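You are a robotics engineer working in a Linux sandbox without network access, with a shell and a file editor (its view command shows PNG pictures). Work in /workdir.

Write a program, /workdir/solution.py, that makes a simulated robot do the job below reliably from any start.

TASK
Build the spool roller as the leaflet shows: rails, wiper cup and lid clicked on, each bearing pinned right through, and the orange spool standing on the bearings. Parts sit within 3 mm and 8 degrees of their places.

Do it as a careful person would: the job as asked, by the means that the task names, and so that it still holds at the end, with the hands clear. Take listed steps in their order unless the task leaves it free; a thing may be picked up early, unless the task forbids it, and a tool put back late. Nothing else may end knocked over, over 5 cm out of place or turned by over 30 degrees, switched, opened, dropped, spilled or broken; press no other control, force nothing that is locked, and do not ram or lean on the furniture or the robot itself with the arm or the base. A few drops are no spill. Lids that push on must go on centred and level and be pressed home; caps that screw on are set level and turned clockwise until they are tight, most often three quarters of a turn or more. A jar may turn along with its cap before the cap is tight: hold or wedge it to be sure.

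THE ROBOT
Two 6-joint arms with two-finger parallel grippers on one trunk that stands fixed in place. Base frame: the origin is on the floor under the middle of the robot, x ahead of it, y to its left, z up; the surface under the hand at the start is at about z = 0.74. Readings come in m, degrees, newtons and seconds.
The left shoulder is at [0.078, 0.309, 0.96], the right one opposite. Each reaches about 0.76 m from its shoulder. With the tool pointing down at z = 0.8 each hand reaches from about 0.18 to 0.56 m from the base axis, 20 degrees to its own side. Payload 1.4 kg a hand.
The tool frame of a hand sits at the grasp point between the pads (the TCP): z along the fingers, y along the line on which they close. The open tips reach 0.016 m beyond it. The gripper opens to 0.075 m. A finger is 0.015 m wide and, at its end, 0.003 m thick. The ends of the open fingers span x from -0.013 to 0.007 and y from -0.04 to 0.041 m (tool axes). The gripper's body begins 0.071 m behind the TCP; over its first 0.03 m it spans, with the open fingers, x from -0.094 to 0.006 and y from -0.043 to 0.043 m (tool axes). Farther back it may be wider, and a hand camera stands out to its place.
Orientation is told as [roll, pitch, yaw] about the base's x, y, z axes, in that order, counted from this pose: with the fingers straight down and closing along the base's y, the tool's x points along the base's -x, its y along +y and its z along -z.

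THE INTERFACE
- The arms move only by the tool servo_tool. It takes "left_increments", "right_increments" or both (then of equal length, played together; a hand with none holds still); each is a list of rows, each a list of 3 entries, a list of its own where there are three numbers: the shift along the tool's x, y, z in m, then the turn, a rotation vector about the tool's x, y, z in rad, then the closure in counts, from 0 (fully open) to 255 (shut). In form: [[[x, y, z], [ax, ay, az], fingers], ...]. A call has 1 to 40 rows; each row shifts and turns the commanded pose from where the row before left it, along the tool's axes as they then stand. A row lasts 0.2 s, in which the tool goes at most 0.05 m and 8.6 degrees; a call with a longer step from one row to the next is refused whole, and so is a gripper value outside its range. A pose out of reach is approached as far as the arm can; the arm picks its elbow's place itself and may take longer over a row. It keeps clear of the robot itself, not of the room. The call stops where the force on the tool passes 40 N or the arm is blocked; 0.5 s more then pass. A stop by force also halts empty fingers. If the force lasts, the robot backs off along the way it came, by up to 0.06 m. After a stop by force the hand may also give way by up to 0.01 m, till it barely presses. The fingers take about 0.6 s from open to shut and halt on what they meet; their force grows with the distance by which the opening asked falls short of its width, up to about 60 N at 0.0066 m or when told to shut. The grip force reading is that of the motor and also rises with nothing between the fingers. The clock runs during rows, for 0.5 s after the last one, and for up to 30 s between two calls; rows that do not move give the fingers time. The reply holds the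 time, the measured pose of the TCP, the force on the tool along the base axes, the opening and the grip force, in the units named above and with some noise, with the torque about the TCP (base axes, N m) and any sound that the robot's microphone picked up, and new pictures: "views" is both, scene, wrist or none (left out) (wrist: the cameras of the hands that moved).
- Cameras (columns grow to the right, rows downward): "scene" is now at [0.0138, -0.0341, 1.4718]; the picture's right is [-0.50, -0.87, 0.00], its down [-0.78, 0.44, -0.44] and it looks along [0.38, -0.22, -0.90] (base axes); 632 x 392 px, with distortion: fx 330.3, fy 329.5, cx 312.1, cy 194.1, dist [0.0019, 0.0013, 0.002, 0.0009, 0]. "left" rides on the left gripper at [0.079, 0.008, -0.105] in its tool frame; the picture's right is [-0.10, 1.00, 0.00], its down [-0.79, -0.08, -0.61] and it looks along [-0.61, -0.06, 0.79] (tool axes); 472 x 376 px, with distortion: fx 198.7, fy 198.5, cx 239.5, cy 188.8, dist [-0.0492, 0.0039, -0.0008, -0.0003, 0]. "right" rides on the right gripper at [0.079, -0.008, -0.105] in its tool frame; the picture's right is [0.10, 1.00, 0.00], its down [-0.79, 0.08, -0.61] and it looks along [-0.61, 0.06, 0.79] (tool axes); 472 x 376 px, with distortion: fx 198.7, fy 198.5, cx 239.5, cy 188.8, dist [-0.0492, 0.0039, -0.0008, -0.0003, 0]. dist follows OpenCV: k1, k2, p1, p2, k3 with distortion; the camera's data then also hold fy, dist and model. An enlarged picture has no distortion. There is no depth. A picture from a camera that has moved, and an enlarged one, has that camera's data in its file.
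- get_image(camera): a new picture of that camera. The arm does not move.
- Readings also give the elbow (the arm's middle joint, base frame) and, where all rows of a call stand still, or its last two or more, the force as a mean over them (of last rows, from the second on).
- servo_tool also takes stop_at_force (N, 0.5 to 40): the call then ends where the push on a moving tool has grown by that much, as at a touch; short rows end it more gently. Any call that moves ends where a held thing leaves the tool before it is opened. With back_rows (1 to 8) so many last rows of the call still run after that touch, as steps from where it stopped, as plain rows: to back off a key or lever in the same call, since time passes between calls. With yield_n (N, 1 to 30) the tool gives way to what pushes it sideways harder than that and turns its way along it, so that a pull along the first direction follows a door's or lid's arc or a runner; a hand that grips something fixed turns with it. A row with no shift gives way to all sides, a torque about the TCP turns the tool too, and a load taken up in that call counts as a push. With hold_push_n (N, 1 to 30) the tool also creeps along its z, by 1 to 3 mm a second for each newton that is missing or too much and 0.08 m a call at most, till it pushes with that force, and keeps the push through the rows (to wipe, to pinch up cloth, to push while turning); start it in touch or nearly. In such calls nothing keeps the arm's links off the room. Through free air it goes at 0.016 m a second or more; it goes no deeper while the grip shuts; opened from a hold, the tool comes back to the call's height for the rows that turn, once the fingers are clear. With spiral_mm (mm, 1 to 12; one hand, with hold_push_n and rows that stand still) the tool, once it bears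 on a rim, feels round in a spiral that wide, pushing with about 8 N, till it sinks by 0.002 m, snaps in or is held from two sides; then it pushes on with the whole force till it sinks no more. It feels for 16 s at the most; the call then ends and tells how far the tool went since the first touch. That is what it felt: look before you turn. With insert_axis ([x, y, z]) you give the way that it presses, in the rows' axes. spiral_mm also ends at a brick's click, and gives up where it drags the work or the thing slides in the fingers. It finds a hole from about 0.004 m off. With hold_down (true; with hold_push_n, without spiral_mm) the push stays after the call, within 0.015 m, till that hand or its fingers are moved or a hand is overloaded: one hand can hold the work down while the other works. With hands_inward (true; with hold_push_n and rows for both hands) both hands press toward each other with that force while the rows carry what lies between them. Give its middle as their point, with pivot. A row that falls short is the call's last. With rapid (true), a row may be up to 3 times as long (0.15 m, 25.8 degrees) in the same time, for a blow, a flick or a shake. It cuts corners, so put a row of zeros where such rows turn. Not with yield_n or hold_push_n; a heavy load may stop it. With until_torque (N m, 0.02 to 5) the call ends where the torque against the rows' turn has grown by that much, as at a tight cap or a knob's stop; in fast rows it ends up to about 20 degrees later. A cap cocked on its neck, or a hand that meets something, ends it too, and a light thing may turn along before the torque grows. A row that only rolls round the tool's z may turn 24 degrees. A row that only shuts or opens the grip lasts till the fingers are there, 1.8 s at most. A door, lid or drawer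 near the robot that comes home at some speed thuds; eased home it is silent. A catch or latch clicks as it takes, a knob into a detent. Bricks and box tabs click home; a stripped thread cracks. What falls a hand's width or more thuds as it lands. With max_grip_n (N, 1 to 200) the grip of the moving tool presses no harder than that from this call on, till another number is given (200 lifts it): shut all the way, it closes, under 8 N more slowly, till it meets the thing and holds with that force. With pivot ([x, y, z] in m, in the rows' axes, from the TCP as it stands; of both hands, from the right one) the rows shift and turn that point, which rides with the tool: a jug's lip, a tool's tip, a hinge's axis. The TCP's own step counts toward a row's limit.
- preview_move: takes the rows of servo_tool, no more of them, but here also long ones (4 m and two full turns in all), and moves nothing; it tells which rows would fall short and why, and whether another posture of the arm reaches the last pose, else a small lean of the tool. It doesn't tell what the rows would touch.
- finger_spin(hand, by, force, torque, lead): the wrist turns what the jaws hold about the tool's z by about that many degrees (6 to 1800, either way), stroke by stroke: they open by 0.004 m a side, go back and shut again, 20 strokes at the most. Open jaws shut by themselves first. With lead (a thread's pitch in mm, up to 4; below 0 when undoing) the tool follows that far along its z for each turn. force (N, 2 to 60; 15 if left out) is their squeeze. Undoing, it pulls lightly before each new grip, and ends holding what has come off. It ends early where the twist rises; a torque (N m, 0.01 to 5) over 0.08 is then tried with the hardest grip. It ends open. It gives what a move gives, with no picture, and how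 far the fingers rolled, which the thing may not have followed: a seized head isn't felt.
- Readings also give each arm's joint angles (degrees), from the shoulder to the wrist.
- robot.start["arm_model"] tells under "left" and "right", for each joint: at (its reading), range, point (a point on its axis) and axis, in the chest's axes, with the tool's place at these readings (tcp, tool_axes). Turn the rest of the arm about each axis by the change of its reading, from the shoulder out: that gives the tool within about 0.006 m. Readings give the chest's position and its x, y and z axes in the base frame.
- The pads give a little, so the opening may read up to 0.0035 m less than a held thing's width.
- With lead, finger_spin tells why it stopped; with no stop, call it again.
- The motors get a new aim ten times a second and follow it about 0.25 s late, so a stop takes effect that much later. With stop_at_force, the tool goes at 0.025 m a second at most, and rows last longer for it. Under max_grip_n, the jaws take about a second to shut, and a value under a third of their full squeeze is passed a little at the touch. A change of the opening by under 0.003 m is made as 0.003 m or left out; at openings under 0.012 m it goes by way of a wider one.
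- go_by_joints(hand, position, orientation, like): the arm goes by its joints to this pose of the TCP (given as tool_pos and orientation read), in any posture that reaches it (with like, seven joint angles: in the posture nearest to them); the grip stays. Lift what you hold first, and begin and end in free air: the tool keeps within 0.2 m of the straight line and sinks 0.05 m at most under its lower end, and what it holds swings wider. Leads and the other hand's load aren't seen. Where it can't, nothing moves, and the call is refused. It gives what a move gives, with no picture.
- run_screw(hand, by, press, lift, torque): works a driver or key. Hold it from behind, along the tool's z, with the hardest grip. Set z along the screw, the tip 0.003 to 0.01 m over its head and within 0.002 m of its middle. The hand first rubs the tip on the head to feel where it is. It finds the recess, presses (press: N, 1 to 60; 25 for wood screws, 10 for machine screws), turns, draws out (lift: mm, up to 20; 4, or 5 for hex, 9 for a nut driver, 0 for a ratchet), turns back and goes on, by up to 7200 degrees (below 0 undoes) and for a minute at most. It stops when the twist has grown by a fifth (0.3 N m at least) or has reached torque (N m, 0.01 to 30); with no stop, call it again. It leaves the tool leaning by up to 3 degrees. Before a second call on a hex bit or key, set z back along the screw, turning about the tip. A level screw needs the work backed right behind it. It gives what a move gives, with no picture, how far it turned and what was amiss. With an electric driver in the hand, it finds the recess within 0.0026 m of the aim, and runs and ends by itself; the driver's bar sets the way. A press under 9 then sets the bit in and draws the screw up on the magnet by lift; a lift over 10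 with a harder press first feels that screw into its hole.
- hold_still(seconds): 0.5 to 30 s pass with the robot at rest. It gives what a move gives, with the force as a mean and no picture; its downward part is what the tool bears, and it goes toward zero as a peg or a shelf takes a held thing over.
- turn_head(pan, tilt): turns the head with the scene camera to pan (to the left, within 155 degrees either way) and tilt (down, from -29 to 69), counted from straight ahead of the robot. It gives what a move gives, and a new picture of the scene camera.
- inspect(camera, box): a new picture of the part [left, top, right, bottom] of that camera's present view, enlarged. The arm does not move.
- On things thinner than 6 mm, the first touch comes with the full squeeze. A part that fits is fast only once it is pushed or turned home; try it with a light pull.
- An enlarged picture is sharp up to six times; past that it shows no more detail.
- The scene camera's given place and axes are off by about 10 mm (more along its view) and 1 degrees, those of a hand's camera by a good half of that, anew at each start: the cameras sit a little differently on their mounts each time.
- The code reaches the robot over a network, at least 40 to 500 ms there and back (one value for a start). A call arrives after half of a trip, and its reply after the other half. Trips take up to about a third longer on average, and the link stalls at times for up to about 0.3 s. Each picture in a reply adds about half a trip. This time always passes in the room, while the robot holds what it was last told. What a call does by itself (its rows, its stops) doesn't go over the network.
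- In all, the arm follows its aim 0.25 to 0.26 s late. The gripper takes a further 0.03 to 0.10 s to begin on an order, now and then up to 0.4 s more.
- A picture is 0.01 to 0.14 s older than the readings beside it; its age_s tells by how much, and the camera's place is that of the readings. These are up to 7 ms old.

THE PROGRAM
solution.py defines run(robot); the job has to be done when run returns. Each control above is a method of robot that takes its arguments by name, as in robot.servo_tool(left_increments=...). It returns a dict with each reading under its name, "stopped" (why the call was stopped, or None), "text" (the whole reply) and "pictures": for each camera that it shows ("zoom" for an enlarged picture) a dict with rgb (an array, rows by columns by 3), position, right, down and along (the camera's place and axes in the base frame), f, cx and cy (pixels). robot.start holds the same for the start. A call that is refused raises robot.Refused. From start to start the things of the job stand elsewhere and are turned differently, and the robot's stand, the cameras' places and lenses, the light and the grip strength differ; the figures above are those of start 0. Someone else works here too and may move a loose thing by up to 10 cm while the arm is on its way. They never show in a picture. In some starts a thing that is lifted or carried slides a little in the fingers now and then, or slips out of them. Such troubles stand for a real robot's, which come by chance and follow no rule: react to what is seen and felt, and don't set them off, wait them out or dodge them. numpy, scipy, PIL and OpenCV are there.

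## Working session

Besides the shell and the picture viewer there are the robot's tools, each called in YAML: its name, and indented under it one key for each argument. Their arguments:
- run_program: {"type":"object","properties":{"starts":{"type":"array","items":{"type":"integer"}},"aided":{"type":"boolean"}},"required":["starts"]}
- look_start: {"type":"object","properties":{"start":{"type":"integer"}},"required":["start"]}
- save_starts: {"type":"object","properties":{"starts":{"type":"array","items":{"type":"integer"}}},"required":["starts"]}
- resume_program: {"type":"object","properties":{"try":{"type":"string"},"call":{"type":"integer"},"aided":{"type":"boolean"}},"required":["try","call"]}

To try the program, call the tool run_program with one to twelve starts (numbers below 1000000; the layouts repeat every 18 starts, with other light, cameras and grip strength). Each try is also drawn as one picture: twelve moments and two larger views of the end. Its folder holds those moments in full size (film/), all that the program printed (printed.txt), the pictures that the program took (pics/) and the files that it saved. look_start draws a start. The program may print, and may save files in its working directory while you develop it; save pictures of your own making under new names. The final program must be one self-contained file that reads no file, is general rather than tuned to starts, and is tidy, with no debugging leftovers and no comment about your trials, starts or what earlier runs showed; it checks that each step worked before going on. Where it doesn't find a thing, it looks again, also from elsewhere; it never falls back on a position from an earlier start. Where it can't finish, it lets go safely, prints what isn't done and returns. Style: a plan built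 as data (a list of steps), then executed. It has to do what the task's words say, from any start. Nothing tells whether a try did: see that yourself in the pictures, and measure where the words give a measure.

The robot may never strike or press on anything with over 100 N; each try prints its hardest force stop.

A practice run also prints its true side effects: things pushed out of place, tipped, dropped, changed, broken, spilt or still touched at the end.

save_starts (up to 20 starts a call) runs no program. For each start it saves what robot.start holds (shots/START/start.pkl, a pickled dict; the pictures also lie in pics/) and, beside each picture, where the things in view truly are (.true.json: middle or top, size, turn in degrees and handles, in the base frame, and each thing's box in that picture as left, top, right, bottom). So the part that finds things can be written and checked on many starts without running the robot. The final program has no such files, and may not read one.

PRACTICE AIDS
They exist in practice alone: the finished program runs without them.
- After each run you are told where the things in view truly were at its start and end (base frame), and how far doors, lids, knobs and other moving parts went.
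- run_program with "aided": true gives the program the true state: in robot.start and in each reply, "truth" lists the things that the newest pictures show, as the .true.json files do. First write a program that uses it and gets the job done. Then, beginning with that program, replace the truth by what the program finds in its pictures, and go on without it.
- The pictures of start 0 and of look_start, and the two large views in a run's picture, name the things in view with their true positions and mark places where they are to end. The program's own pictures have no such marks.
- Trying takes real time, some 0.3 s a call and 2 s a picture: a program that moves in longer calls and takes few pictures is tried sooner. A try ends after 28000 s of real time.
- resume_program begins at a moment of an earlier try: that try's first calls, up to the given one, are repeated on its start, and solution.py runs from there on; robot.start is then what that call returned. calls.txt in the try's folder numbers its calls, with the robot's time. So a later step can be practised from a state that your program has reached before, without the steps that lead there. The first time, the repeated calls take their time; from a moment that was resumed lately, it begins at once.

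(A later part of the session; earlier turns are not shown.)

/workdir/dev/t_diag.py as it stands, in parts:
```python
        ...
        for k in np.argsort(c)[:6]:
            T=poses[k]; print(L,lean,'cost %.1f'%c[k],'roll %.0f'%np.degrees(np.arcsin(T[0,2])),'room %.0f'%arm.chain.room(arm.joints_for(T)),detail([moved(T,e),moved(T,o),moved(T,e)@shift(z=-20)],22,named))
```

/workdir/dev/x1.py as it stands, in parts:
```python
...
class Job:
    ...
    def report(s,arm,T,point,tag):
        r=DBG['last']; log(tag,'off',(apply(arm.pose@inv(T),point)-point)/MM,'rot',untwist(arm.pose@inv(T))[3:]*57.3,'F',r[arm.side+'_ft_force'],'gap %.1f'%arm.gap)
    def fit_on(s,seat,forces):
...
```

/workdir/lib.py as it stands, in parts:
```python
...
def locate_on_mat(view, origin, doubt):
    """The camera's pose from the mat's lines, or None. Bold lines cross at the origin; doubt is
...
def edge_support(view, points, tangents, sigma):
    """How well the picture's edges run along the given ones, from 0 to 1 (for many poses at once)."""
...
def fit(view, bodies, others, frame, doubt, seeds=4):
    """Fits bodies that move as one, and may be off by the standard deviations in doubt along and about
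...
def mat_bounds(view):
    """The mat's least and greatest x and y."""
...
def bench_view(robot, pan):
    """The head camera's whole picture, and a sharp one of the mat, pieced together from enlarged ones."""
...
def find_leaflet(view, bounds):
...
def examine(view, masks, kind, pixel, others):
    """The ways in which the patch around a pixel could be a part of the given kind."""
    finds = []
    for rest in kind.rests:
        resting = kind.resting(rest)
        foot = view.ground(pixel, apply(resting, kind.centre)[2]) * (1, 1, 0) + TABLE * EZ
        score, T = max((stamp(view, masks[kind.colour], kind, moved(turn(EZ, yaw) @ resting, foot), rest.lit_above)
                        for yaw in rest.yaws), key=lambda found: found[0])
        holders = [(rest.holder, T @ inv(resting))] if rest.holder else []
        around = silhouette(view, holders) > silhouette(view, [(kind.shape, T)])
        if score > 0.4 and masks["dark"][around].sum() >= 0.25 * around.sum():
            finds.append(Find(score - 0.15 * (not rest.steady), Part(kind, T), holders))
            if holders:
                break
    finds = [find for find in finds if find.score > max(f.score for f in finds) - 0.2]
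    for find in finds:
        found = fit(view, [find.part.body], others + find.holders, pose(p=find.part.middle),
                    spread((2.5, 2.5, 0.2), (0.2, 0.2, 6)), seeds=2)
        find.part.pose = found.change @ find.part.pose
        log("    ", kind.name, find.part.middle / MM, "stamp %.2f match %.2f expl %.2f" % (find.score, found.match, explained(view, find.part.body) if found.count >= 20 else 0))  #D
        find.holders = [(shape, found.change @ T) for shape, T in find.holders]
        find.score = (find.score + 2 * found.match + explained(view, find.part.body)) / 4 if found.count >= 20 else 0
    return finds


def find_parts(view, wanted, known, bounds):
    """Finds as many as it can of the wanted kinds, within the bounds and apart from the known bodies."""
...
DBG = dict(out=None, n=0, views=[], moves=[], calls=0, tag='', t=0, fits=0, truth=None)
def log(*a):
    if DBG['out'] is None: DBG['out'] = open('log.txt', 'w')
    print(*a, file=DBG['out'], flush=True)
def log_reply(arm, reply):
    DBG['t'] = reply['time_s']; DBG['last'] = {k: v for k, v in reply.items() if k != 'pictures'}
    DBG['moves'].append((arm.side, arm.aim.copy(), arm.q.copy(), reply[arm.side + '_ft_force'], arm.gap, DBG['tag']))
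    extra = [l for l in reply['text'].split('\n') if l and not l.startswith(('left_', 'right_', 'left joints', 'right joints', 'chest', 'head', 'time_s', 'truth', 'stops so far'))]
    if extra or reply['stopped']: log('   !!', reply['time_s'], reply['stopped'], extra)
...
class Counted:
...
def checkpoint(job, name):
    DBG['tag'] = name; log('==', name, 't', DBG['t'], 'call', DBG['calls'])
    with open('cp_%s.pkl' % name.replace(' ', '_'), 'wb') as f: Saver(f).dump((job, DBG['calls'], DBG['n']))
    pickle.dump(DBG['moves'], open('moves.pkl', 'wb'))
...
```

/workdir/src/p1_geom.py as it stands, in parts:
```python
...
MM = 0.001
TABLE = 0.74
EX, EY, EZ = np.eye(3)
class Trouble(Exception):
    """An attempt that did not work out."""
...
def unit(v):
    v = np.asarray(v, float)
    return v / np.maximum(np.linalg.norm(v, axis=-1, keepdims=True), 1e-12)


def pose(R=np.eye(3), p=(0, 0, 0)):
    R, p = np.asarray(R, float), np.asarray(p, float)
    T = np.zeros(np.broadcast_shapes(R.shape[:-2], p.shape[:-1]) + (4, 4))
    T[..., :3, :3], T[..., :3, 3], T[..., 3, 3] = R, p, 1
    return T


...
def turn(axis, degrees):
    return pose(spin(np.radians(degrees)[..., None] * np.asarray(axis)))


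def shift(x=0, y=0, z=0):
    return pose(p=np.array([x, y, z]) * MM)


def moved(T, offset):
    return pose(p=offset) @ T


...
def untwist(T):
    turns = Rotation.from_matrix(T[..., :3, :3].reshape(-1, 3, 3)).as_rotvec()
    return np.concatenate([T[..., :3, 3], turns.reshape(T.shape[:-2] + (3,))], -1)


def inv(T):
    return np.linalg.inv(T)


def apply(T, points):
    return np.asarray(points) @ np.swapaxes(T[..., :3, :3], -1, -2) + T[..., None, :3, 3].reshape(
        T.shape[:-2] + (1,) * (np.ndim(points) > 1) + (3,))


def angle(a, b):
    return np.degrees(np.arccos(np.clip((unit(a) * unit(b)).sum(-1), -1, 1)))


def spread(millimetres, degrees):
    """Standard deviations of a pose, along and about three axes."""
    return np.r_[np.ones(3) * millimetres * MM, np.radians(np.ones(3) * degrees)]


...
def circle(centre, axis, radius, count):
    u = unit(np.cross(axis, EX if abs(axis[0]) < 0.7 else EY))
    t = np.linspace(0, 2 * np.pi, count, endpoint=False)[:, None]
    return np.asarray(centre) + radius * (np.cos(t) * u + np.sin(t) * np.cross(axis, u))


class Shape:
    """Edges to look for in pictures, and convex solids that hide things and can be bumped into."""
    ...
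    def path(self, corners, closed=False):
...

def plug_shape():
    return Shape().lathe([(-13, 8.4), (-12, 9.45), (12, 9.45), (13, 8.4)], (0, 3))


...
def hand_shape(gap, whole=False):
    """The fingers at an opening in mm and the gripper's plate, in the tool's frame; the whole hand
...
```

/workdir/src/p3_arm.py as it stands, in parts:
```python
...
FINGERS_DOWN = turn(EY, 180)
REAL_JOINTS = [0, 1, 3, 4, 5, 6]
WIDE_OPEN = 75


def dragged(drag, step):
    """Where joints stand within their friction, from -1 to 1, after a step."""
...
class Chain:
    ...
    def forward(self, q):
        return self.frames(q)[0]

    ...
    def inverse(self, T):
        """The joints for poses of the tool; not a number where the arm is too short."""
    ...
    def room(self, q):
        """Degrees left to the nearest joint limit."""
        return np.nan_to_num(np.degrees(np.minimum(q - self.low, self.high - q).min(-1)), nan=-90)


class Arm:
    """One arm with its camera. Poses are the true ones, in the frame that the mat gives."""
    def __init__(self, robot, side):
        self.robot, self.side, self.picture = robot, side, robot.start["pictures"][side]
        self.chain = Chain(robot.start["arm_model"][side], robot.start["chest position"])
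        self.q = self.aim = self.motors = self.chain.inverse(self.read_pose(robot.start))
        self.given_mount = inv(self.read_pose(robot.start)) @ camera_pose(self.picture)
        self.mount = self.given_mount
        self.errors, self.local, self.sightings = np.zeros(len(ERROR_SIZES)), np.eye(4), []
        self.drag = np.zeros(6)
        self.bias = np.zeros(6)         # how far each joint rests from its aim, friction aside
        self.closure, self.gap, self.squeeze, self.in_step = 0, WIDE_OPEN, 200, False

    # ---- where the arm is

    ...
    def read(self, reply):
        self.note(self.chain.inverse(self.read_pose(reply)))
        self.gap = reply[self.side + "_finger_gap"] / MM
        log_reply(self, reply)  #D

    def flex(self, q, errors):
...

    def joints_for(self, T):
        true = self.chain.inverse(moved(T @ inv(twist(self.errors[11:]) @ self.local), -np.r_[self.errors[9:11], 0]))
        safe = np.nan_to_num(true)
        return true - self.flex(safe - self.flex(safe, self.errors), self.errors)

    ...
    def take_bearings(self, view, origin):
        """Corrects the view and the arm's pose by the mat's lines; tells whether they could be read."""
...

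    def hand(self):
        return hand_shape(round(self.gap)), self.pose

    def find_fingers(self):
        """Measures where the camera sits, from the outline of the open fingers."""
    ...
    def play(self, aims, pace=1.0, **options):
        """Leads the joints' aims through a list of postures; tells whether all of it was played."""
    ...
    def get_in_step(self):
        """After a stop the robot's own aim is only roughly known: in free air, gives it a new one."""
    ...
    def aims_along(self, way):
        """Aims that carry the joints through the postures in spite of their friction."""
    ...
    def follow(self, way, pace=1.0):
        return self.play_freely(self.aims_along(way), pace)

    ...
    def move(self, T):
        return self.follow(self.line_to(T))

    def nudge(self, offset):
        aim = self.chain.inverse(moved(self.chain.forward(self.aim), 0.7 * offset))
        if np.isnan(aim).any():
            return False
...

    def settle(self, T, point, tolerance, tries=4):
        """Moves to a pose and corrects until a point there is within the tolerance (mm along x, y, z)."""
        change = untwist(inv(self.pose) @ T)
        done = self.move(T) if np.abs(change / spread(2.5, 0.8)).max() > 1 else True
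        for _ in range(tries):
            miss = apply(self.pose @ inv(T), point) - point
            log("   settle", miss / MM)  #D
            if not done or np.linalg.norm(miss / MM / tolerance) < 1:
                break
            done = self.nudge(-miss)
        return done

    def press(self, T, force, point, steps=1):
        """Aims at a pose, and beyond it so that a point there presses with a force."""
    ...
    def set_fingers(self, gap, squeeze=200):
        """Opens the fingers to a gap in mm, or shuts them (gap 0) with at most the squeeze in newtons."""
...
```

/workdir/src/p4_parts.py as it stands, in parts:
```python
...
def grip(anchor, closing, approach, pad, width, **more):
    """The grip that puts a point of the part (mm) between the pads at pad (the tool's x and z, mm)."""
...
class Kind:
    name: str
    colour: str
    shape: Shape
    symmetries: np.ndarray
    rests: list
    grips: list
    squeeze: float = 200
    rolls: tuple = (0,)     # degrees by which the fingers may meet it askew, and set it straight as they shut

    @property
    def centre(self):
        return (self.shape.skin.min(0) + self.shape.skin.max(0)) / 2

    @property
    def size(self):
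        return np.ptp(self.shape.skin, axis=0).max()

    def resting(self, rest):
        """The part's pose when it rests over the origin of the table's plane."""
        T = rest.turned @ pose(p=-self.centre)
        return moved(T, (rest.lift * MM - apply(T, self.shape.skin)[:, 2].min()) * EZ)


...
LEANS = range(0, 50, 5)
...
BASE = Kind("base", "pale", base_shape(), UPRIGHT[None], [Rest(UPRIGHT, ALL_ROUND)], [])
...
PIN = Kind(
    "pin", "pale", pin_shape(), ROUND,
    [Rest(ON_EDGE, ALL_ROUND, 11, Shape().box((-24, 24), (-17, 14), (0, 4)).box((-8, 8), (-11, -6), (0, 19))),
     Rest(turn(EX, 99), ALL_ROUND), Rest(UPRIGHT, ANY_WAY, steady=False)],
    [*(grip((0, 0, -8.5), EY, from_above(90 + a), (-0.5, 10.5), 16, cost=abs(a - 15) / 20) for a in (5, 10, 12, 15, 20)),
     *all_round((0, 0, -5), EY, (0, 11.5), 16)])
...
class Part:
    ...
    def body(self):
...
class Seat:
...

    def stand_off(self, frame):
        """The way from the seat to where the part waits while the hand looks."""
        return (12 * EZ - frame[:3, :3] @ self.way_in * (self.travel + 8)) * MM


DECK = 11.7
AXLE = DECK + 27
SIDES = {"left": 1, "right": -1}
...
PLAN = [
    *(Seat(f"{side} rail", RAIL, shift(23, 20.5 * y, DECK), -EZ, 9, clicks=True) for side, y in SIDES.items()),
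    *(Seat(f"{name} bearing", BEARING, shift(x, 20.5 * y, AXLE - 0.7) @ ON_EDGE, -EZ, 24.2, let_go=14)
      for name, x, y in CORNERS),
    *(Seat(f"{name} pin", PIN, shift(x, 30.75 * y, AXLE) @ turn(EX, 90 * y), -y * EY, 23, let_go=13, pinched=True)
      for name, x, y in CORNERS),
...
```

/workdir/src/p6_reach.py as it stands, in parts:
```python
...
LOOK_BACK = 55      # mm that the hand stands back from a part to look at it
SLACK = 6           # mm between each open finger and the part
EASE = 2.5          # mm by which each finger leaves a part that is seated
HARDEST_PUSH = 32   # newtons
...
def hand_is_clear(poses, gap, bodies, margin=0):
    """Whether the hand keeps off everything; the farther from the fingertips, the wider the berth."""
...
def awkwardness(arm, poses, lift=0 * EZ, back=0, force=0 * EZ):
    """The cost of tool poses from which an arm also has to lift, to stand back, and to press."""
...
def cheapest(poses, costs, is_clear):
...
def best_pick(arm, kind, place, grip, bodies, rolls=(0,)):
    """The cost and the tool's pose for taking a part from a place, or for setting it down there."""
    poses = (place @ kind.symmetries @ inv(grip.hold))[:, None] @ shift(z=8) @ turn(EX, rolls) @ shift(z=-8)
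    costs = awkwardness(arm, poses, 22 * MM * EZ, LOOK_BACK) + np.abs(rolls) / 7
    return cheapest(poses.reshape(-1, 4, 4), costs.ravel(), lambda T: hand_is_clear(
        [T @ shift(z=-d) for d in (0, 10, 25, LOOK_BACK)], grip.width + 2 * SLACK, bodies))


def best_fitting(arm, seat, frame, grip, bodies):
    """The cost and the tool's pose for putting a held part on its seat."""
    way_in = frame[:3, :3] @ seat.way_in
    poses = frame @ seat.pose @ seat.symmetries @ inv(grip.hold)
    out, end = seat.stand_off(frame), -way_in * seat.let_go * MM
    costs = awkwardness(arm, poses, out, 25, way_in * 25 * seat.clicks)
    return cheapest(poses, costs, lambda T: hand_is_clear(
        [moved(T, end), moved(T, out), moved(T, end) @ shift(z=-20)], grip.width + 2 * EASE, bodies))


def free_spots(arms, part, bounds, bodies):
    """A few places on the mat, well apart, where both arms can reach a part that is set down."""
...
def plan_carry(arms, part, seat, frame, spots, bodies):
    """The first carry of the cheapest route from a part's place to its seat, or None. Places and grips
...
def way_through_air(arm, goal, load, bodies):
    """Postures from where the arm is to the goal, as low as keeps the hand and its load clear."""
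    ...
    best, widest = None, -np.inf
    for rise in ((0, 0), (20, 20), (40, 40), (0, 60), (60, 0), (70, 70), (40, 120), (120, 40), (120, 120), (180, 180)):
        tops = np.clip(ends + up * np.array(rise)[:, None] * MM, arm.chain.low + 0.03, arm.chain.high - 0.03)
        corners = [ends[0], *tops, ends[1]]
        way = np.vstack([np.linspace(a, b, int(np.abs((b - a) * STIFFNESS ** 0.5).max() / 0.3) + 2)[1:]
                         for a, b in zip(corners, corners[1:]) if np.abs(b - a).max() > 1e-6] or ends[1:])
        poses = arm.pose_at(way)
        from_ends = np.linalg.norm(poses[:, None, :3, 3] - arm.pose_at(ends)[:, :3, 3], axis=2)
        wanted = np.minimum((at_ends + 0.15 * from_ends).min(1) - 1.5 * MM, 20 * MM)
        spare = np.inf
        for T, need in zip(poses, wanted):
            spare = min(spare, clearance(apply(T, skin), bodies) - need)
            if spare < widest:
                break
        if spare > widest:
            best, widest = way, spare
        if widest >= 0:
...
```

View /tmp/m.png

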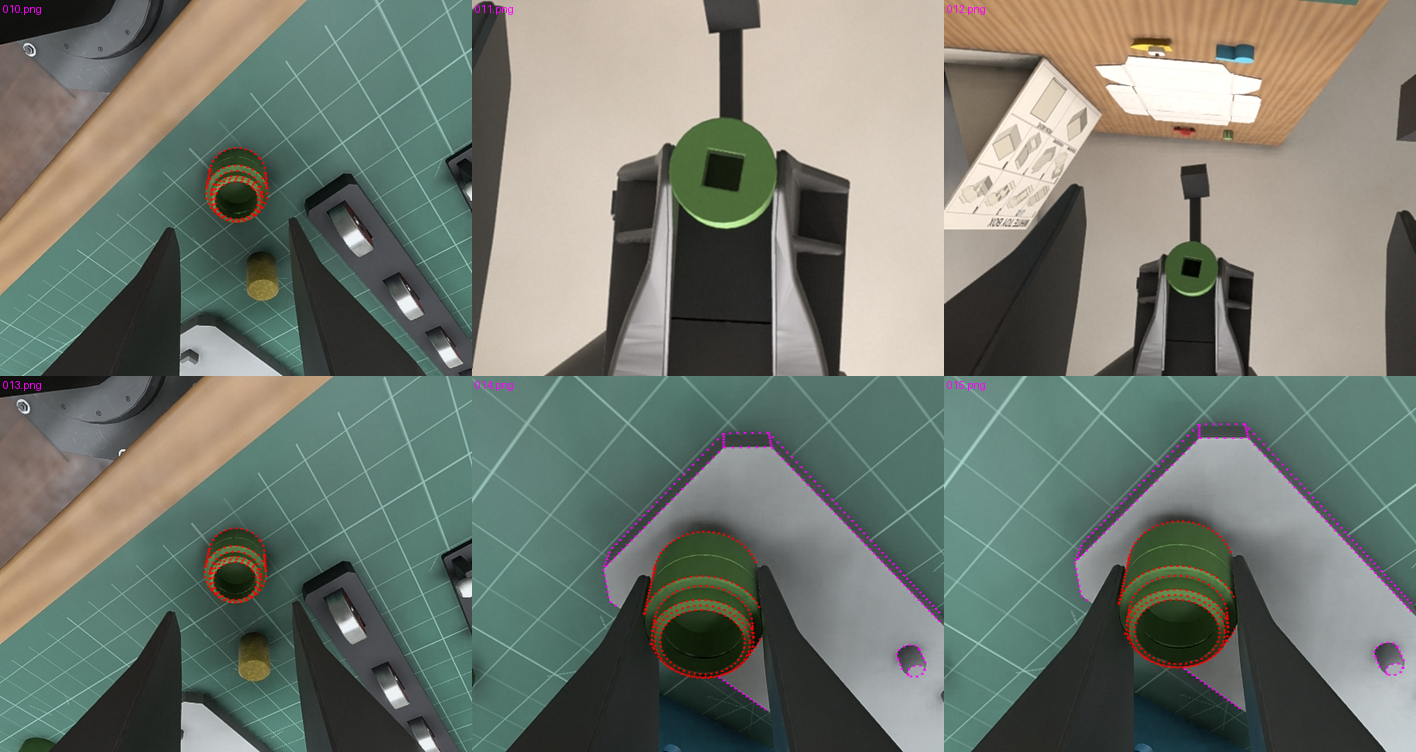

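```bash
cd /workdir; python3 - <<'EOF'
p='src/p1_geom.py'; s=open(p).read()
s=s.replace('''def plug_shape():''','''def socket_shape():
    """The underside of the cup."""
    square = [(x * 5.15, y * 5.15, 0) for x, y in ((1, 1), (-1, 1), (-1, -1), (1, -1))]
    return Shape().path(square, True)


def plug_shape():''')
s=s.replace('''def spread(millimetres, degrees):''','''def is_near(A, B, millimetres, degrees):
    return np.abs(untwist(inv(A) @ B) / spread(millimetres, degrees)).max() < 1


def spread(millimetres, degrees):''')
open(p,'w').write(s)

p='src/p3_arm.py'; s=open(p).read()
s=s.replace('''        self.closure, self.gap, self.squeeze, self.in_step = 0, WIDE_OPEN, 200, False
''','''        self.closure, self.gap, self.squeeze, self.in_step = 0, WIDE_OPEN, 200, False
        self.heard = ""
''')
s=s.replace('''        self.gap = reply[self.side + "_finger_gap"] / MM
''','''        self.gap = reply[self.side + "_finger_gap"] / MM
        self.heard += str(reply.get("heard") or "")
''')
s=s.replace('''    def hand(self):
        return hand_shape(round(self.gap)), self.pose
''','''    def correct(self, view, change):
        """Takes it that things which seem to have changed so in the view have not, but the hand has."""
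        view.T = inv(change) @ view.T
        self.local = self.local @ inv(self.pose) @ inv(change) @ self.pose

    def hand(self, whole=False):
        return hand_shape(round(self.gap), whole), self.pose
''')
s=s.replace('''        change = untwist(inv(self.pose) @ T)
        done = self.move(T) if np.abs(change / spread(2.5, 0.8)).max() > 1 else True
        for _ in range(tries):
            miss = apply(self.pose @ inv(T), point) - point
            log("   settle", miss / MM)  #D
            if not done or np.linalg.norm(miss / MM / tolerance) < 1:
                break
            done = self.nudge(-miss)
        return done
''','''        done = is_near(self.pose, T, 2.5, 0.8) or self.move(T)
        for _ in range(tries):
            miss = self.miss(T, point)
            log("   settle", miss)  #D
            if not done or np.linalg.norm(miss / tolerance) < 1:
                break
            done = self.nudge(-miss * MM)
        if not done:
            raise Trouble("the arm was stopped")

    def feed(self, T, point, way, mouth, goal, twisting=0):
        """Feeds a held part along a way towards the pose T, in short steps that each steer it back
        onto the line, and wiggles it where it sticks. The part enters at mouth mm from T; the feed
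        ends at goal mm from T, or when it presses with a few newtons. Gives the mm that are left."""
        across = circle((0, 0, 0), way, MM, 5)[np.arange(8) % 5]
        fading = np.minimum(1, np.arange(8, 0, -1) / 4)[:, None]
        lag, advance = 0, STRIDE
        for k in range(30):
            miss = self.miss(T, point)
            left = -miss @ way
            log("   feed left %.1f" % left, miss + left * way, "lag %.1f" % lag, "rot", untwist(self.pose @ inv(T))[3:] * 57.3)  #D
            if left < goal or lag > MOST_LAG:
                break
            astray = left > mouth + 0.5 and np.linalg.norm(miss + left * way) > 0.9 and k < 8
            step = 0.3 if astray else min(STRIDE, left - goal + 1)
            here, ahead = self.joints_for(moved(T, -np.outer((left, left - step), way) * MM))
            aims = [self.aim + 0.6 * (here - self.q) + ahead - here]
            if left < mouth + 0.5 and advance < 0.5 * step and lag > 1.5:
                wiggle = np.roll(across, k, 0) * fading * min(4, 1.5 + lag / 3)
                poses = moved(self.chain.forward(aims[0]), wiggle) @ turn(EZ, twisting * wiggle @ across[0] / MM ** 2 / 4)
                aims = [*self.chain.inverse(poses), *aims]
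            if np.isnan(aims).any() or not self.play(aims):
                break
            advance = left + self.miss(T, point) @ way
            lag = max(0, lag + step - advance) if left < mouth + 2 else 0
        return -self.miss(T, point) @ way
''')
s=s.replace('''    def joints_for(self, T):''','''    def miss(self, T, point):
        """The mm by which a point that rides with the tool is off the place that it has at the pose T."""
        return (apply(self.pose @ inv(T), point) - point) / MM

    def joints_for(self, T):''')
s=s.replace("WIDE_OPEN = 75\n","""WIDE_OPEN = 75
STRIDE = 2.5                                                       # mm that a part is fed in at a time
MOST_LAG = 10                                                      # mm that it may stay behind its aim
""")
open(p,'w').write(s)

p='src/p4_parts.py'; s=open(p).read()
s=s.replace('''    def stand_off(self, frame):''','''    @property
    def side(self):
        return np.sign(self.pose[1, 3])

    def stand_off(self, frame):''')
open(p,'w').write(s)

p='src/p6_reach.py'; s=open(p).read()
s=s.replace("22 * MM * EZ","LIFT * MM * EZ")
s=s.replace("SLACK = 6 ","BACK_OFF = 40       # mm that it draws back after letting go\nLIFT = 30           # mm that a part is lifted straight up\nSLACK = 6 ")
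s=s.replace("awkwardness(arm, poses, out, 25, way_in * 25 * seat.clicks)","awkwardness(arm, poses, out, BACK_OFF, way_in * 25 * seat.clicks)")
s=s.replace("""        [moved(T, end), moved(T, out), moved(T, end) @ shift(z=-20)], grip.width + 2 * EASE, bodies))
""","""        [moved(T, out), *(moved(T, end) @ shift(z=-d) for d in (0, 15, BACK_OFF))], grip.width + 2 * EASE, bodies))


def best_pinch(arm, seat, frame, out, bodies):
    \"\"\"The cost and the tool's pose for straddling a rail and the head of a pin that is out by some mm.
    The hand is rolled a little, so that the inner fingertip stays above the pin's tip.\"\"\"
    middle = frame @ pose(p=seat.pose[:3, 3]) @ shift(y=seat.side * (out + PIN_HEAD - RAIL_WIDTH) / 2)
    poses = middle @ turn(EY, -np.array(LEANS)) @ turn(EX, -6 * seat.side) @ FINGERS_DOWN @ shift(z=-18.5)
    return cheapest(poses, awkwardness(arm, poses, back=BACK_OFF), lambda T: hand_is_clear(
        [T, T @ shift(z=-BACK_OFF)], RAIL_WIDTH + PIN_HEAD + out + 10, bodies))


def vantage(arm, target, height, turned, bodies):
    \"\"\"A pose in free air from which the hand's camera sees the bench around a target.\"\"\"
    lean, roll, yaw = turned
    way = (target - arm.chain.origin) * (1, 1, 0)
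    spot = arm.chain.origin + unit(way) * np.clip(np.linalg.norm(way) - 0.06, 0.28, 0.39 + 0.003 * lean)
    T = (pose(p=(*spot[:2], TABLE + height * MM)) @ turn(EZ, np.degrees(np.arctan2(way[1], way[0])))
         @ turn(EY, -lean) @ turn(EX, roll * SIDES[arm.side]) @ turn(EZ, yaw * SIDES[arm.side]) @ FINGERS_DOWN)
    while T[2, 3] < TABLE + 0.22 and not hand_is_clear([T], WIDE_OPEN, bodies, 24):
        T = moved(T, 0.02 * EZ)
    return T


def meeting(holder, viewer, hold, spot, bodies):
    \"\"\"Tool poses, low over the bench, at which one hand shows the underside of a part to the other's camera.\"\"\"
    side = SIDES[holder.side]
    for height, yaw, back in product((80, 110, 140, 180), (20, 35, 5), (0, 40)):
        frame = pose(p=spot) @ shift(-back, 40 * side, height) @ turn(EZ, -side * yaw)
        shown = frame @ turn(EX, -65 * side) @ inv(hold)
        looking = frame @ shift(y=-75 * side, z=-5) @ turn(EZ, 90 * side) @ turn(EY, -52) @ FINGERS_DOWN
        if all(arm.chain.room(arm.joints_for(T)) > 6 and hand_is_clear([T], gap, bodies, 16)
               for arm, T, gap in ((holder, shown, 30), (viewer, looking, WIDE_OPEN))):
            return shown, looking
    raise Trouble("the hands have no room to meet")
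""")
s=s.replace("wanted = np.minimum((at_ends + 0.15 * from_ends).min(1) - 1.5 * MM, 20 * MM)","wanted = np.minimum((at_ends + 0.15 * from_ends).min(1) - 1.5 * MM, (28 if load else 20) * MM)")
open(p,'w').write(s)
p='src/p4_parts.py'; s=open(p).read()
s=s.replace("DECK = 11.7\n","DECK, RAIL_WIDTH, PIN_HEAD = 11.7, 20.5, 12\n")
open(p,'w').write(s)
EOF
cat > src/p7_job.py <<'EOF'
# ---------------------------------------------------------------- the job

WIDE, CLOSE = 1.3, 2.4      # enlargements of the hand cameras' pictures
SEEN = 0.42                 # the least share of a thing's edges that have to be found
ATTEMPTS = 7


class Bench:
    """What is known of the things on the bench."""

    def __init__(self):
        self.origin = self.bounds = self.base = None
        self.fixtures, self.loose, self.built = [], [], {}

    def assembly(self):
        if self.base is None:
            return []
        return [(BASE.shape, self.base), *((seat.kind.shape, self.base @ T) for seat, T in self.built.items())]

    def bodies(self, but=None):
        return self.assembly() + self.fixtures + [part.body for part in self.loose if part is not but]

    def refit_base(self, view, others, point, millimetres, degrees):
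        """Follows the base plate, which is free to slide on the mat."""
        found = fit(view, self.assembly(), others, pose(p=point),
                    spread((millimetres, millimetres, 0.01), (0.01, 0.01, degrees)))
        if found.match > SEEN:
            self.base = found.change @ self.base
        return found.match > SEEN

    def find_base(self, view):
        """Looks for the base plate where it was last seen, and then all round there."""
        last = self.base
        for x, y in sorted(product(range(-105, 106, 35), repeat=2), key=lambda xy: np.hypot(*xy)):
            T = moved(last, np.array((x, y, 0)) * MM)
            self.base = T
            if self.refit_base(view, [], T[:3, 3], 14, 8):
                return
        self.base = last
        raise Trouble("the base plate is not to be seen")

    def search(self, view, wanted, hiding):
        """Takes in the wanted parts that the view shows, and strikes them off the list."""
        bounds = self.bounds + [(-0.07, -0.1), (0.03, 0.15)]
        for find in find_parts(view, wanted, self.bodies() + hiding, bounds):
            log("  found", find.part.kind.name, find.part.middle / MM, "%.2f" % find.score, "z", find.part.pose[:3, 2])  #D
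            wanted.remove(find.part.kind)
            self.fixtures += [holder for holder in find.holders
                              if not any(is_near(holder[1], T, 10, 360) for _, T in self.fixtures)]
            if find.part.kind is BASE:
                self.base = find.part.pose
            else:
                self.loose.append(find.part)


class Job:
    def __init__(self, robot):
        self.robot, self.bench = robot, Bench()
        self.arms = [Arm(robot, side) for side in SIDES]
        self.carry = None       # the carry whose part is in a hand

    # ---- getting about

    def other(self, arm):
        return self.arms[arm is self.arms[0]]

    def load(self, arm):
        """What an arm holds, in its tool's frame."""
        return [(self.carry.part.kind.shape, self.carry.grip.hold)] if self.carry and self.carry.arm is arm else []

    def in_the_way(self, arm):
        """What rides in front of a hand's camera."""
        return [arm.hand(), *((shape, arm.pose @ hold) for shape, hold in self.load(arm))]

    def check_grip(self):
        if self.carry and self.carry.arm.gap < 0.45 * self.carry.grip.width:
            name, self.carry = self.carry.part.kind.name, None
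            raise Trouble(f"the {name} has left the fingers")

    def travel(self, arm, T):
        for _ in range(2):
            arm.get_in_step()
            bodies = self.bench.bodies() + [self.other(arm).hand(True)]
            done = arm.follow(way_through_air(arm, T, self.load(arm), bodies))
            self.check_grip()
            if done:
                return
        raise Trouble("the arm was stopped on its way")

    def park(self, arm):
        T = pose(p=(0.26, 0.45 * SIDES[arm.side], TABLE + 0.22)) @ FINGERS_DOWN
        if not is_near(arm.pose, T, 30, 10):
            self.travel(arm, T)

    def close_in(self, arm, choose, stand_off, measure):
        """Stands off from a chosen pose and measures there, until the choice stays the same."""
        last = None
        for _ in range(4):
            T = choose()[1]
            if T is None:
                raise Trouble("the hand has no room")
            if last is not None and is_near(last, T, 7, 11):
                return T
            self.travel(arm, stand_off(T))
            measure()
            last = T
        raise Trouble("the pictures do not agree")

    # ---- looking

    def look(self, arm, point, zoom=WIDE):
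        view = arm.look(point, zoom)
        arm.take_bearings(view, self.bench.origin)
        return view

    def head_view(self, pan):
        bench = self.bench
        overview, view = bench_view(self.robot, pan)
        first = bench.origin is None
        T = locate_on_mat(view, np.zeros(2) if first else bench.origin, 0.04 if first else 0.015)
        if T is None:
            return None
        if first:
            bench.origin = (view.eye - T[:3, 3])[:2]
            T = moved(T, np.r_[bench.origin, 0])
        overview.T = view.T = T
        keep_head(view)  #D
        if first:
            bench.bounds = mat_bounds(view)
            bench.fixtures.append(find_leaflet(overview, bench.bounds))
        return view

    def survey(self):
        """Finds the base plate and the parts that are still to be fitted: with the head's camera, and
        then with the hands' cameras if something is missing."""
        bench, based = self.bench, False
        for arm in self.arms:
            self.park(arm)
        wanted = [BASE] * (bench.base is None) + [seat.kind for seat in PLAN if seat not in bench.built]
        if self.carry:
            wanted.remove(self.carry.part.kind)
        bench.loose = []
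        for pan in (0, 20, -20):
            view = self.head_view(pan)
            if view is not None:
                if BASE not in wanted and not based:
                    bench.find_base(view)
                bench.search(view, wanted, [])
                based = BASE not in wanted
            if based and not wanted:
                break
        if not based:
            raise Trouble("the base plate is not to be seen")
        for arm in self.arms:
            if not arm.sightings:
                self.calibrate(arm)
        for arm in self.arms:
            for x, y in ((-120, 40), (40, 40), (-90, 170), (60, 170)):
                if wanted:
                    target = apply(bench.base, np.array((x, y * SIDES[arm.side], 0)) * MM)
                    self.travel(arm, vantage(arm, target, 150, (15, 0, 0), bench.bodies()))
                    bench.search(self.look(arm, target, 1.2), wanted, self.in_the_way(arm))
            self.park(arm)

    def calibrate(self, arm):
        """Learns where the hand's camera sits and how the arm's readings err."""
        arm.set_fingers(WIDE_OPEN)
        mounted = False
        for height, turned in ((160, (10, 0, 10)), (120, (8, -10, -35)), (110, (25, 10, 45))):
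            self.travel(arm, vantage(arm, self.bench.base[:3, 3], height, turned, self.bench.bodies()))
            mounted = mounted or arm.find_fingers()
            if mounted:
                view = self.look(arm, apply(arm.pose, 0.11 * EZ))
                fit(view, self.bench.assembly(), [arm.hand()], self.bench.base, spread((3, 3, 0.01), (0.01, 0.01, 1)))  #D
        self.park(arm)
        if not arm.sightings:
            raise Trouble(f"the {arm.side} hand's camera cannot read the mat")

    def look_at_work(self, arm, point, zoom=WIDE, hiding=()):
        view = self.look(arm, point, zoom)
        if self.load(arm):
            self.measure_load(view, 7, 3)
        if not self.bench.refit_base(view, [*self.in_the_way(arm), *hiding], point, 3, 2):
            raise Trouble("the work is not where it was")
        return view

    def measure_load(self, view, sinking, swinging):
        """Measures how the part sits in the fingers; it may have sunk (mm) and swung (degrees) in them."""
        carry, arm = self.carry, self.carry.arm
        down = unit(-arm.pose[2, :3] * (1, 0, 1))
        frame = arm.pose @ shift(z=8) @ pose(np.c_[np.cross(EY, down), EY, down])
        doubt = spread((1.5, 0.3, sinking), (0.4, swinging, 1.5 if carry.part.kind is PIN else 0.4))
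        found = fit(view, self.in_the_way(arm)[1:], [arm.hand()], frame, doubt)
        if found.match < SEEN:
            raise Trouble(f"the {carry.part.kind.name} sits badly in the fingers")
        carry.grip = replace(carry.grip, hold=inv(arm.pose) @ found.change @ arm.pose @ carry.grip.hold)

    def find_socket(self):
        """Shows the underside of the held part to the other hand, and notes how its socket is turned."""
        carry, holder, viewer = self.carry, self.carry.arm, self.other(self.carry.arm)
        spot = np.array((max(self.bench.bounds[0, 0] + 0.08, 0.34), 0, TABLE))
        shown, looking = meeting(holder, viewer, carry.grip.hold, spot, self.bench.bodies())
        viewer.set_fingers(WIDE_OPEN)
        self.travel(holder, shown)
        self.travel(viewer, looking)
        held = holder.pose @ carry.grip.hold
        view = viewer.look(held[:3, 3], 4.5)
        self.park(viewer)
        seen = fit(view, [(carry.part.kind.shape, held)], [holder.hand()], held, spread((5, 5, 7), (1, 1, 0.01))).change @ held
        socket, poses = socket_shape(), seen @ turn(EZ, range(0, 90, 2))
        support = edge_support(view, apply(poses, socket.points), socket.tangents @ np.swapaxes(poses[:, :3, :3], 1, 2), 3)
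        seen = poses[support.argmax()]
        found = fit(view, [(socket, seen)], [], seen, spread((0.4, 0.4, 0.01), (0.01, 0.01, 2)))
        if found.match < SEEN:
            raise Trouble("the socket is not to be seen")
        R = (inv(held) @ found.change @ seen)[:2, :2]
        key = np.degrees(np.arctan2(R[1, 0] - R[0, 1], R[0, 0] + R[1, 1]))
        log("  key %.1f" % key, "support %.2f" % support.max())  #D
        carry.grip = replace(carry.grip, hold=carry.grip.hold @ turn(EZ, (key + 45) % 90 - 45))

    def is_seated(self, arm, seat, place):
        """Whether a picture shows a part at its place on the work."""
        middle = apply(self.bench.base @ place, seat.kind.centre)
        for zoom in (WIDE if seat.kind.size > 0.1 else 1.8, CLOSE):
            view = self.look_at_work(arm, middle, zoom, [(seat.kind.shape, self.bench.base @ place)])
            T = self.bench.base @ place
            found = fit(view, [(seat.kind.shape, T)], self.bench.assembly() + [arm.hand()], pose(p=middle), spread(2, 2))
            off = apply(found.change, middle) - middle
            log("  seated?", seat.name, "match %.2f" % found.match, off / MM)  #D
            if found.match > SEEN and np.linalg.norm(off) < (2.5 + seat.play) * MM:
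                return True
        return False

    # ---- taking and leaving

    def plan(self, seat):
        """The next carry towards a seat: straight there if that is easy, or else by way of a stop."""
        bench, best = self.bench, None
        parts = [part for part in bench.loose if part.kind is seat.kind]
        for stopping in (False, True):
            for part in parts if best is None or best.cost > 7 else ():
                bodies = bench.bodies(part)
                spots = free_spots(self.arms, part, bench.bounds, bodies) if stopping else []
                carry = plan_carry(self.arms, part, seat, bench.base, spots, bodies)
                if carry and (best is None or carry.cost < best.cost):
                    best = carry
        if best is None:
            raise Trouble(f"no {seat.kind.name} " + ("can be reached" if parts else "is to be seen"))
        log("  plan", best.arm.side, "cost %.1f" % best.cost, best.part.middle / MM, "stop", None if best.stop is None else best.stop[:3, 3] / MM)  #D
        return best

    def pick(self, carry):
        arm, part, g, kind = carry.arm, carry.part, carry.grip, carry.part.kind
        others = self.bench.bodies(part)

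        def measure():
            view = self.look(arm, part.middle, WIDE if kind.size > 0.1 else 1.8)
            near = [body for body in others if np.linalg.norm(body[1][:3, 3] - part.middle) < 0.13]
            found = fit(view, [part.body], near + [arm.hand()], pose(p=part.middle), spread((3, 3, 0.4), (0.4, 0.4, 4)))
            if found.match < SEEN:
                raise Trouble(f"the {kind.name} is not where it was")
            part.pose = found.change @ part.pose

        self.park(self.other(arm))
        arm.set_fingers(g.width + 2 * SLACK)
        T = self.close_in(arm, lambda: best_pick(arm, kind, part.pose, g, others, kind.rolls),
                          lambda T: T @ shift(z=-LOOK_BACK), measure)
        arm.settle(T @ shift(z=-16), T[:3, 3], 1.8, 2)
        arm.settle(T, T[:3, 3], 1.0, 3)
        hold = moved(g.hold, apply(inv(arm.pose), T[:3, 3]) * (1, 0, 1))
        arm.set_fingers(0, kind.squeeze)
        log("  gripped gap %.1f" % arm.gap, "tilt %.0f" % angle(T[:3, 2], -EZ))  #D
        if not -3 - 5 * (kind.squeeze < 30) < arm.gap - g.width < 1.5:
            self.let_go(arm, g.width + 2 * SLACK)
            raise Trouble(f"the fingers did not get the {kind.name}")
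        self.bench.loose.remove(part)
        self.carry, carry.grip = carry, replace(g, hold=hold)
        arm.move(moved(arm.pose, LIFT * MM * EZ))
        self.check_grip()

    def let_go(self, arm, gap):
        self.carry = None
        arm.set_fingers(gap)
        arm.move(arm.pose @ shift(z=-BACK_OFF))

    def set_down(self):
        """Leaves the held part at its carry's stop, or else at the handiest free spot."""
        carry, arm, part, kind = self.carry, self.carry.arm, self.carry.part, self.carry.part.kind
        bodies, stop = self.bench.bodies(), carry.stop
        if stop is None or best_pick(arm, kind, stop, carry.grip, bodies)[1] is None:
            stop = min(stopping_places(kind, free_spots([arm], part, self.bench.bounds, bodies)),
                       key=lambda place: best_pick(arm, kind, place, carry.grip, bodies)[0])
        middle = apply(stop, kind.centre)
        self.park(self.other(arm))
        T = self.close_in(arm, lambda: best_pick(arm, kind, stop, carry.grip, bodies),
                          lambda T: moved(T, LIFT * MM * EZ), lambda: self.measure_load(self.look(arm, middle), 7, 3))
        arm.settle(moved(T, 5 * MM * EZ), middle, 2, 2)
        arm.feed(T, middle, -EZ, -np.inf, 0.3)
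        self.check_grip()
        part.pose = moved(T @ carry.grip.hold, arm.miss(T, middle) * (MM, MM, 0))
        self.bench.loose.append(part)
        self.let_go(arm, carry.grip.width + 2 * SLACK)

    # ---- fitting

    def line_up(self, seat):
        """Brings the held part to the mouth of its seat; gives the tool's pose for the part being home."""
        bench, carry, arm = self.bench, self.carry, self.carry.arm

        def mouth():
            return apply(bench.base, seat.pose[:3, 3] - seat.way_in * min(seat.travel, 15) * MM)

        T = self.close_in(arm, lambda: best_fitting(arm, seat, bench.base, carry.grip, bench.bodies()),
                          lambda T: moved(T, seat.stand_off(bench.base)),
                          lambda: self.look_at_work(arm, self.aiming_point(seat)))
        place, point = T @ carry.grip.hold, self.aiming_point(seat)
        arm.settle(moved(T, -bench.base[:3, :3] @ seat.way_in * (seat.travel + 4) * MM), point, 1.5, 2)
        self.check_grip()
        view = arm.look(point, 1.5 if seat.kind.size > 0.1 else CLOSE)
        self.measure_load(view, 4, 1.5)
        found = fit(view, bench.assembly(), self.in_the_way(arm), pose(p=point), spread((1, 1, 0.8), (0.2, 0.2, 0.3)))
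        if found.match < SEEN:
            raise Trouble("the work is not where it was")
        arm.correct(view, found.change)
        return place @ inv(carry.grip.hold)

    def aiming_point(self, seat):
        """Where the part enters its seat."""
        return apply(self.bench.base, seat.pose[:3, 3] + np.array(seat.mouth) * MM)

    def insert(self, seat, T):
        """Feeds the held part in, and presses it until it snaps if it has to; tells whether that worked."""
        arm, point, way = self.carry.arm, self.aiming_point(seat), self.bench.base[:3, :3] @ seat.way_in
        arm.heard, goal = "", 3 if seat.clicks else seat.let_go + 1.2
        left = arm.feed(T, point, way, seat.travel, goal, 4 * seat.keyed)
        self.check_grip()
        done = left < goal + 2
        if done and seat.clicks:
            for force in range(5, HARDEST_PUSH + 1, 3):
                if "snap" in arm.heard or not arm.press(T, way * force, point, 2):
                    break
                log("   press", force, arm.miss(T, point), DBG["last"][arm.side + "_ft_force"])  #D
            done = "snap" in arm.heard
        if seat.clicks or not done:
            arm.press(arm.pose, 0 * way, point, 3)
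        if not done:
            arm.move(moved(T, -way * (seat.travel + 8) * MM))
        log("  insert", seat.name, done, "left %.1f" % left, arm.heard)  #D
        return done

    def pinch(self, arm, seat, out):
        """Drives a started pin home between the fingertips, so that nothing pushes the rail over."""
        bench, home = self.bench, RAIL_WIDTH + PIN_HEAD
        for squeeze in (12, 12, 18):
            pin = bench.base @ seat.pose @ shift(z=-out)
            point = self.aiming_point(seat)
            arm.set_fingers(home + out + 10)
            T = self.close_in(arm, lambda: best_pinch(arm, seat, bench.base, out, bench.bodies()),
                              lambda T: T @ shift(z=-18), lambda: self.look_at_work(arm, point, 1.8, [(PIN.shape, pin)]))
            arm.settle(T, point, (2, 2, 1), 3)
            way = bench.base[:3, :3] @ seat.way_in
            for left in (*np.arange(out, 0, -4), 0):
                aim = arm.aims_along([arm.joints_for(moved(T, way * (out - left) / 2 * MM))])[0]
                arm.set_fingers(home + left - 1, squeeze, aim)
                log("   pinch %.0f gap %.1f" % (left, arm.gap), arm.miss(T, point))  #D
            arm.set_fingers(0, squeeze)
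            out = arm.gap - home
            log("  pinched", seat.name, "gap %.1f" % arm.gap, arm.heard)  #D
            self.let_go(arm, home + max(out, 0) + 8)
            if out < -5:
                raise Trouble("the pin has fallen out")
            if out < 1:
                return
        raise Trouble("the pin does not go home")

    def fit_on(self, seat):
        carry, arm, bench = self.carry, self.carry.arm, self.bench
        self.park(self.other(arm))
        if seat.keyed:
            self.find_socket()
        for _ in range(3):
            T = self.line_up(seat)
            if self.insert(seat, T):
                break
        else:
            raise Trouble(f"the {seat.kind.name} does not go in")
        place = inv(bench.base) @ T @ carry.grip.hold
        out = -arm.miss(T, self.aiming_point(seat)) @ bench.base[:3, :3] @ seat.way_in
        self.let_go(arm, carry.grip.width + 2 * EASE)
        if seat.pinched:
            self.pinch(arm, seat, out)
        if not self.is_seated(arm, seat, place):
            raise Trouble(f"the {seat.kind.name} is not at its place")
        bench.built[seat] = place

    # ---- the steps

    def do(self, seat):
        """Carries out one step of the plan, looking about afresh after each mishap."""
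        for attempt in range(ATTEMPTS):
            checkpoint(self, seat.name)  #D
            try:
                if attempt or self.bench.base is None:
                    self.survey()
                for _ in range(5):
                    if self.carry and (self.carry.stop is not None or self.carry.failed):
                        self.set_down()
                    if self.carry is None:
                        self.pick(self.plan(seat))
                    if self.carry.stop is None:
                        self.fit_on(seat)
                        return True
            except (Trouble, self.robot.Refused) as trouble:
                print(f"{seat.name}: {trouble}")
                log("TROUBLE", seat.name, trouble)  #D
                if self.carry:
                    self.carry.mishaps += 1
        return False

    def finish(self):
        """Leaves nothing in the fingers, and the hands clear of the bench."""
        for action in ([self.set_down] if self.carry else []) + [lambda arm=arm: self.park(arm) for arm in self.arms]:
            try:
                action()
            except (Trouble, self.robot.Refused) as trouble:
                print(f"while clearing up: {trouble}")


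def run(robot):
    robot = Counted(robot)  #D
    job = Job(robot)
    for seat in PLAN:
        if not job.do(seat):
            break
    job.finish()
    missing = [seat.name for seat in PLAN if seat not in job.bench.built]
    print("Not done: " + ", ".join(missing) if missing else "The spool roller is built.")
    log("END", missing, "t", DBG["t"], "calls", DBG["calls"], "cpu %.0f" % time.process_time())  #D
EOF
```

```text
(no output)
```

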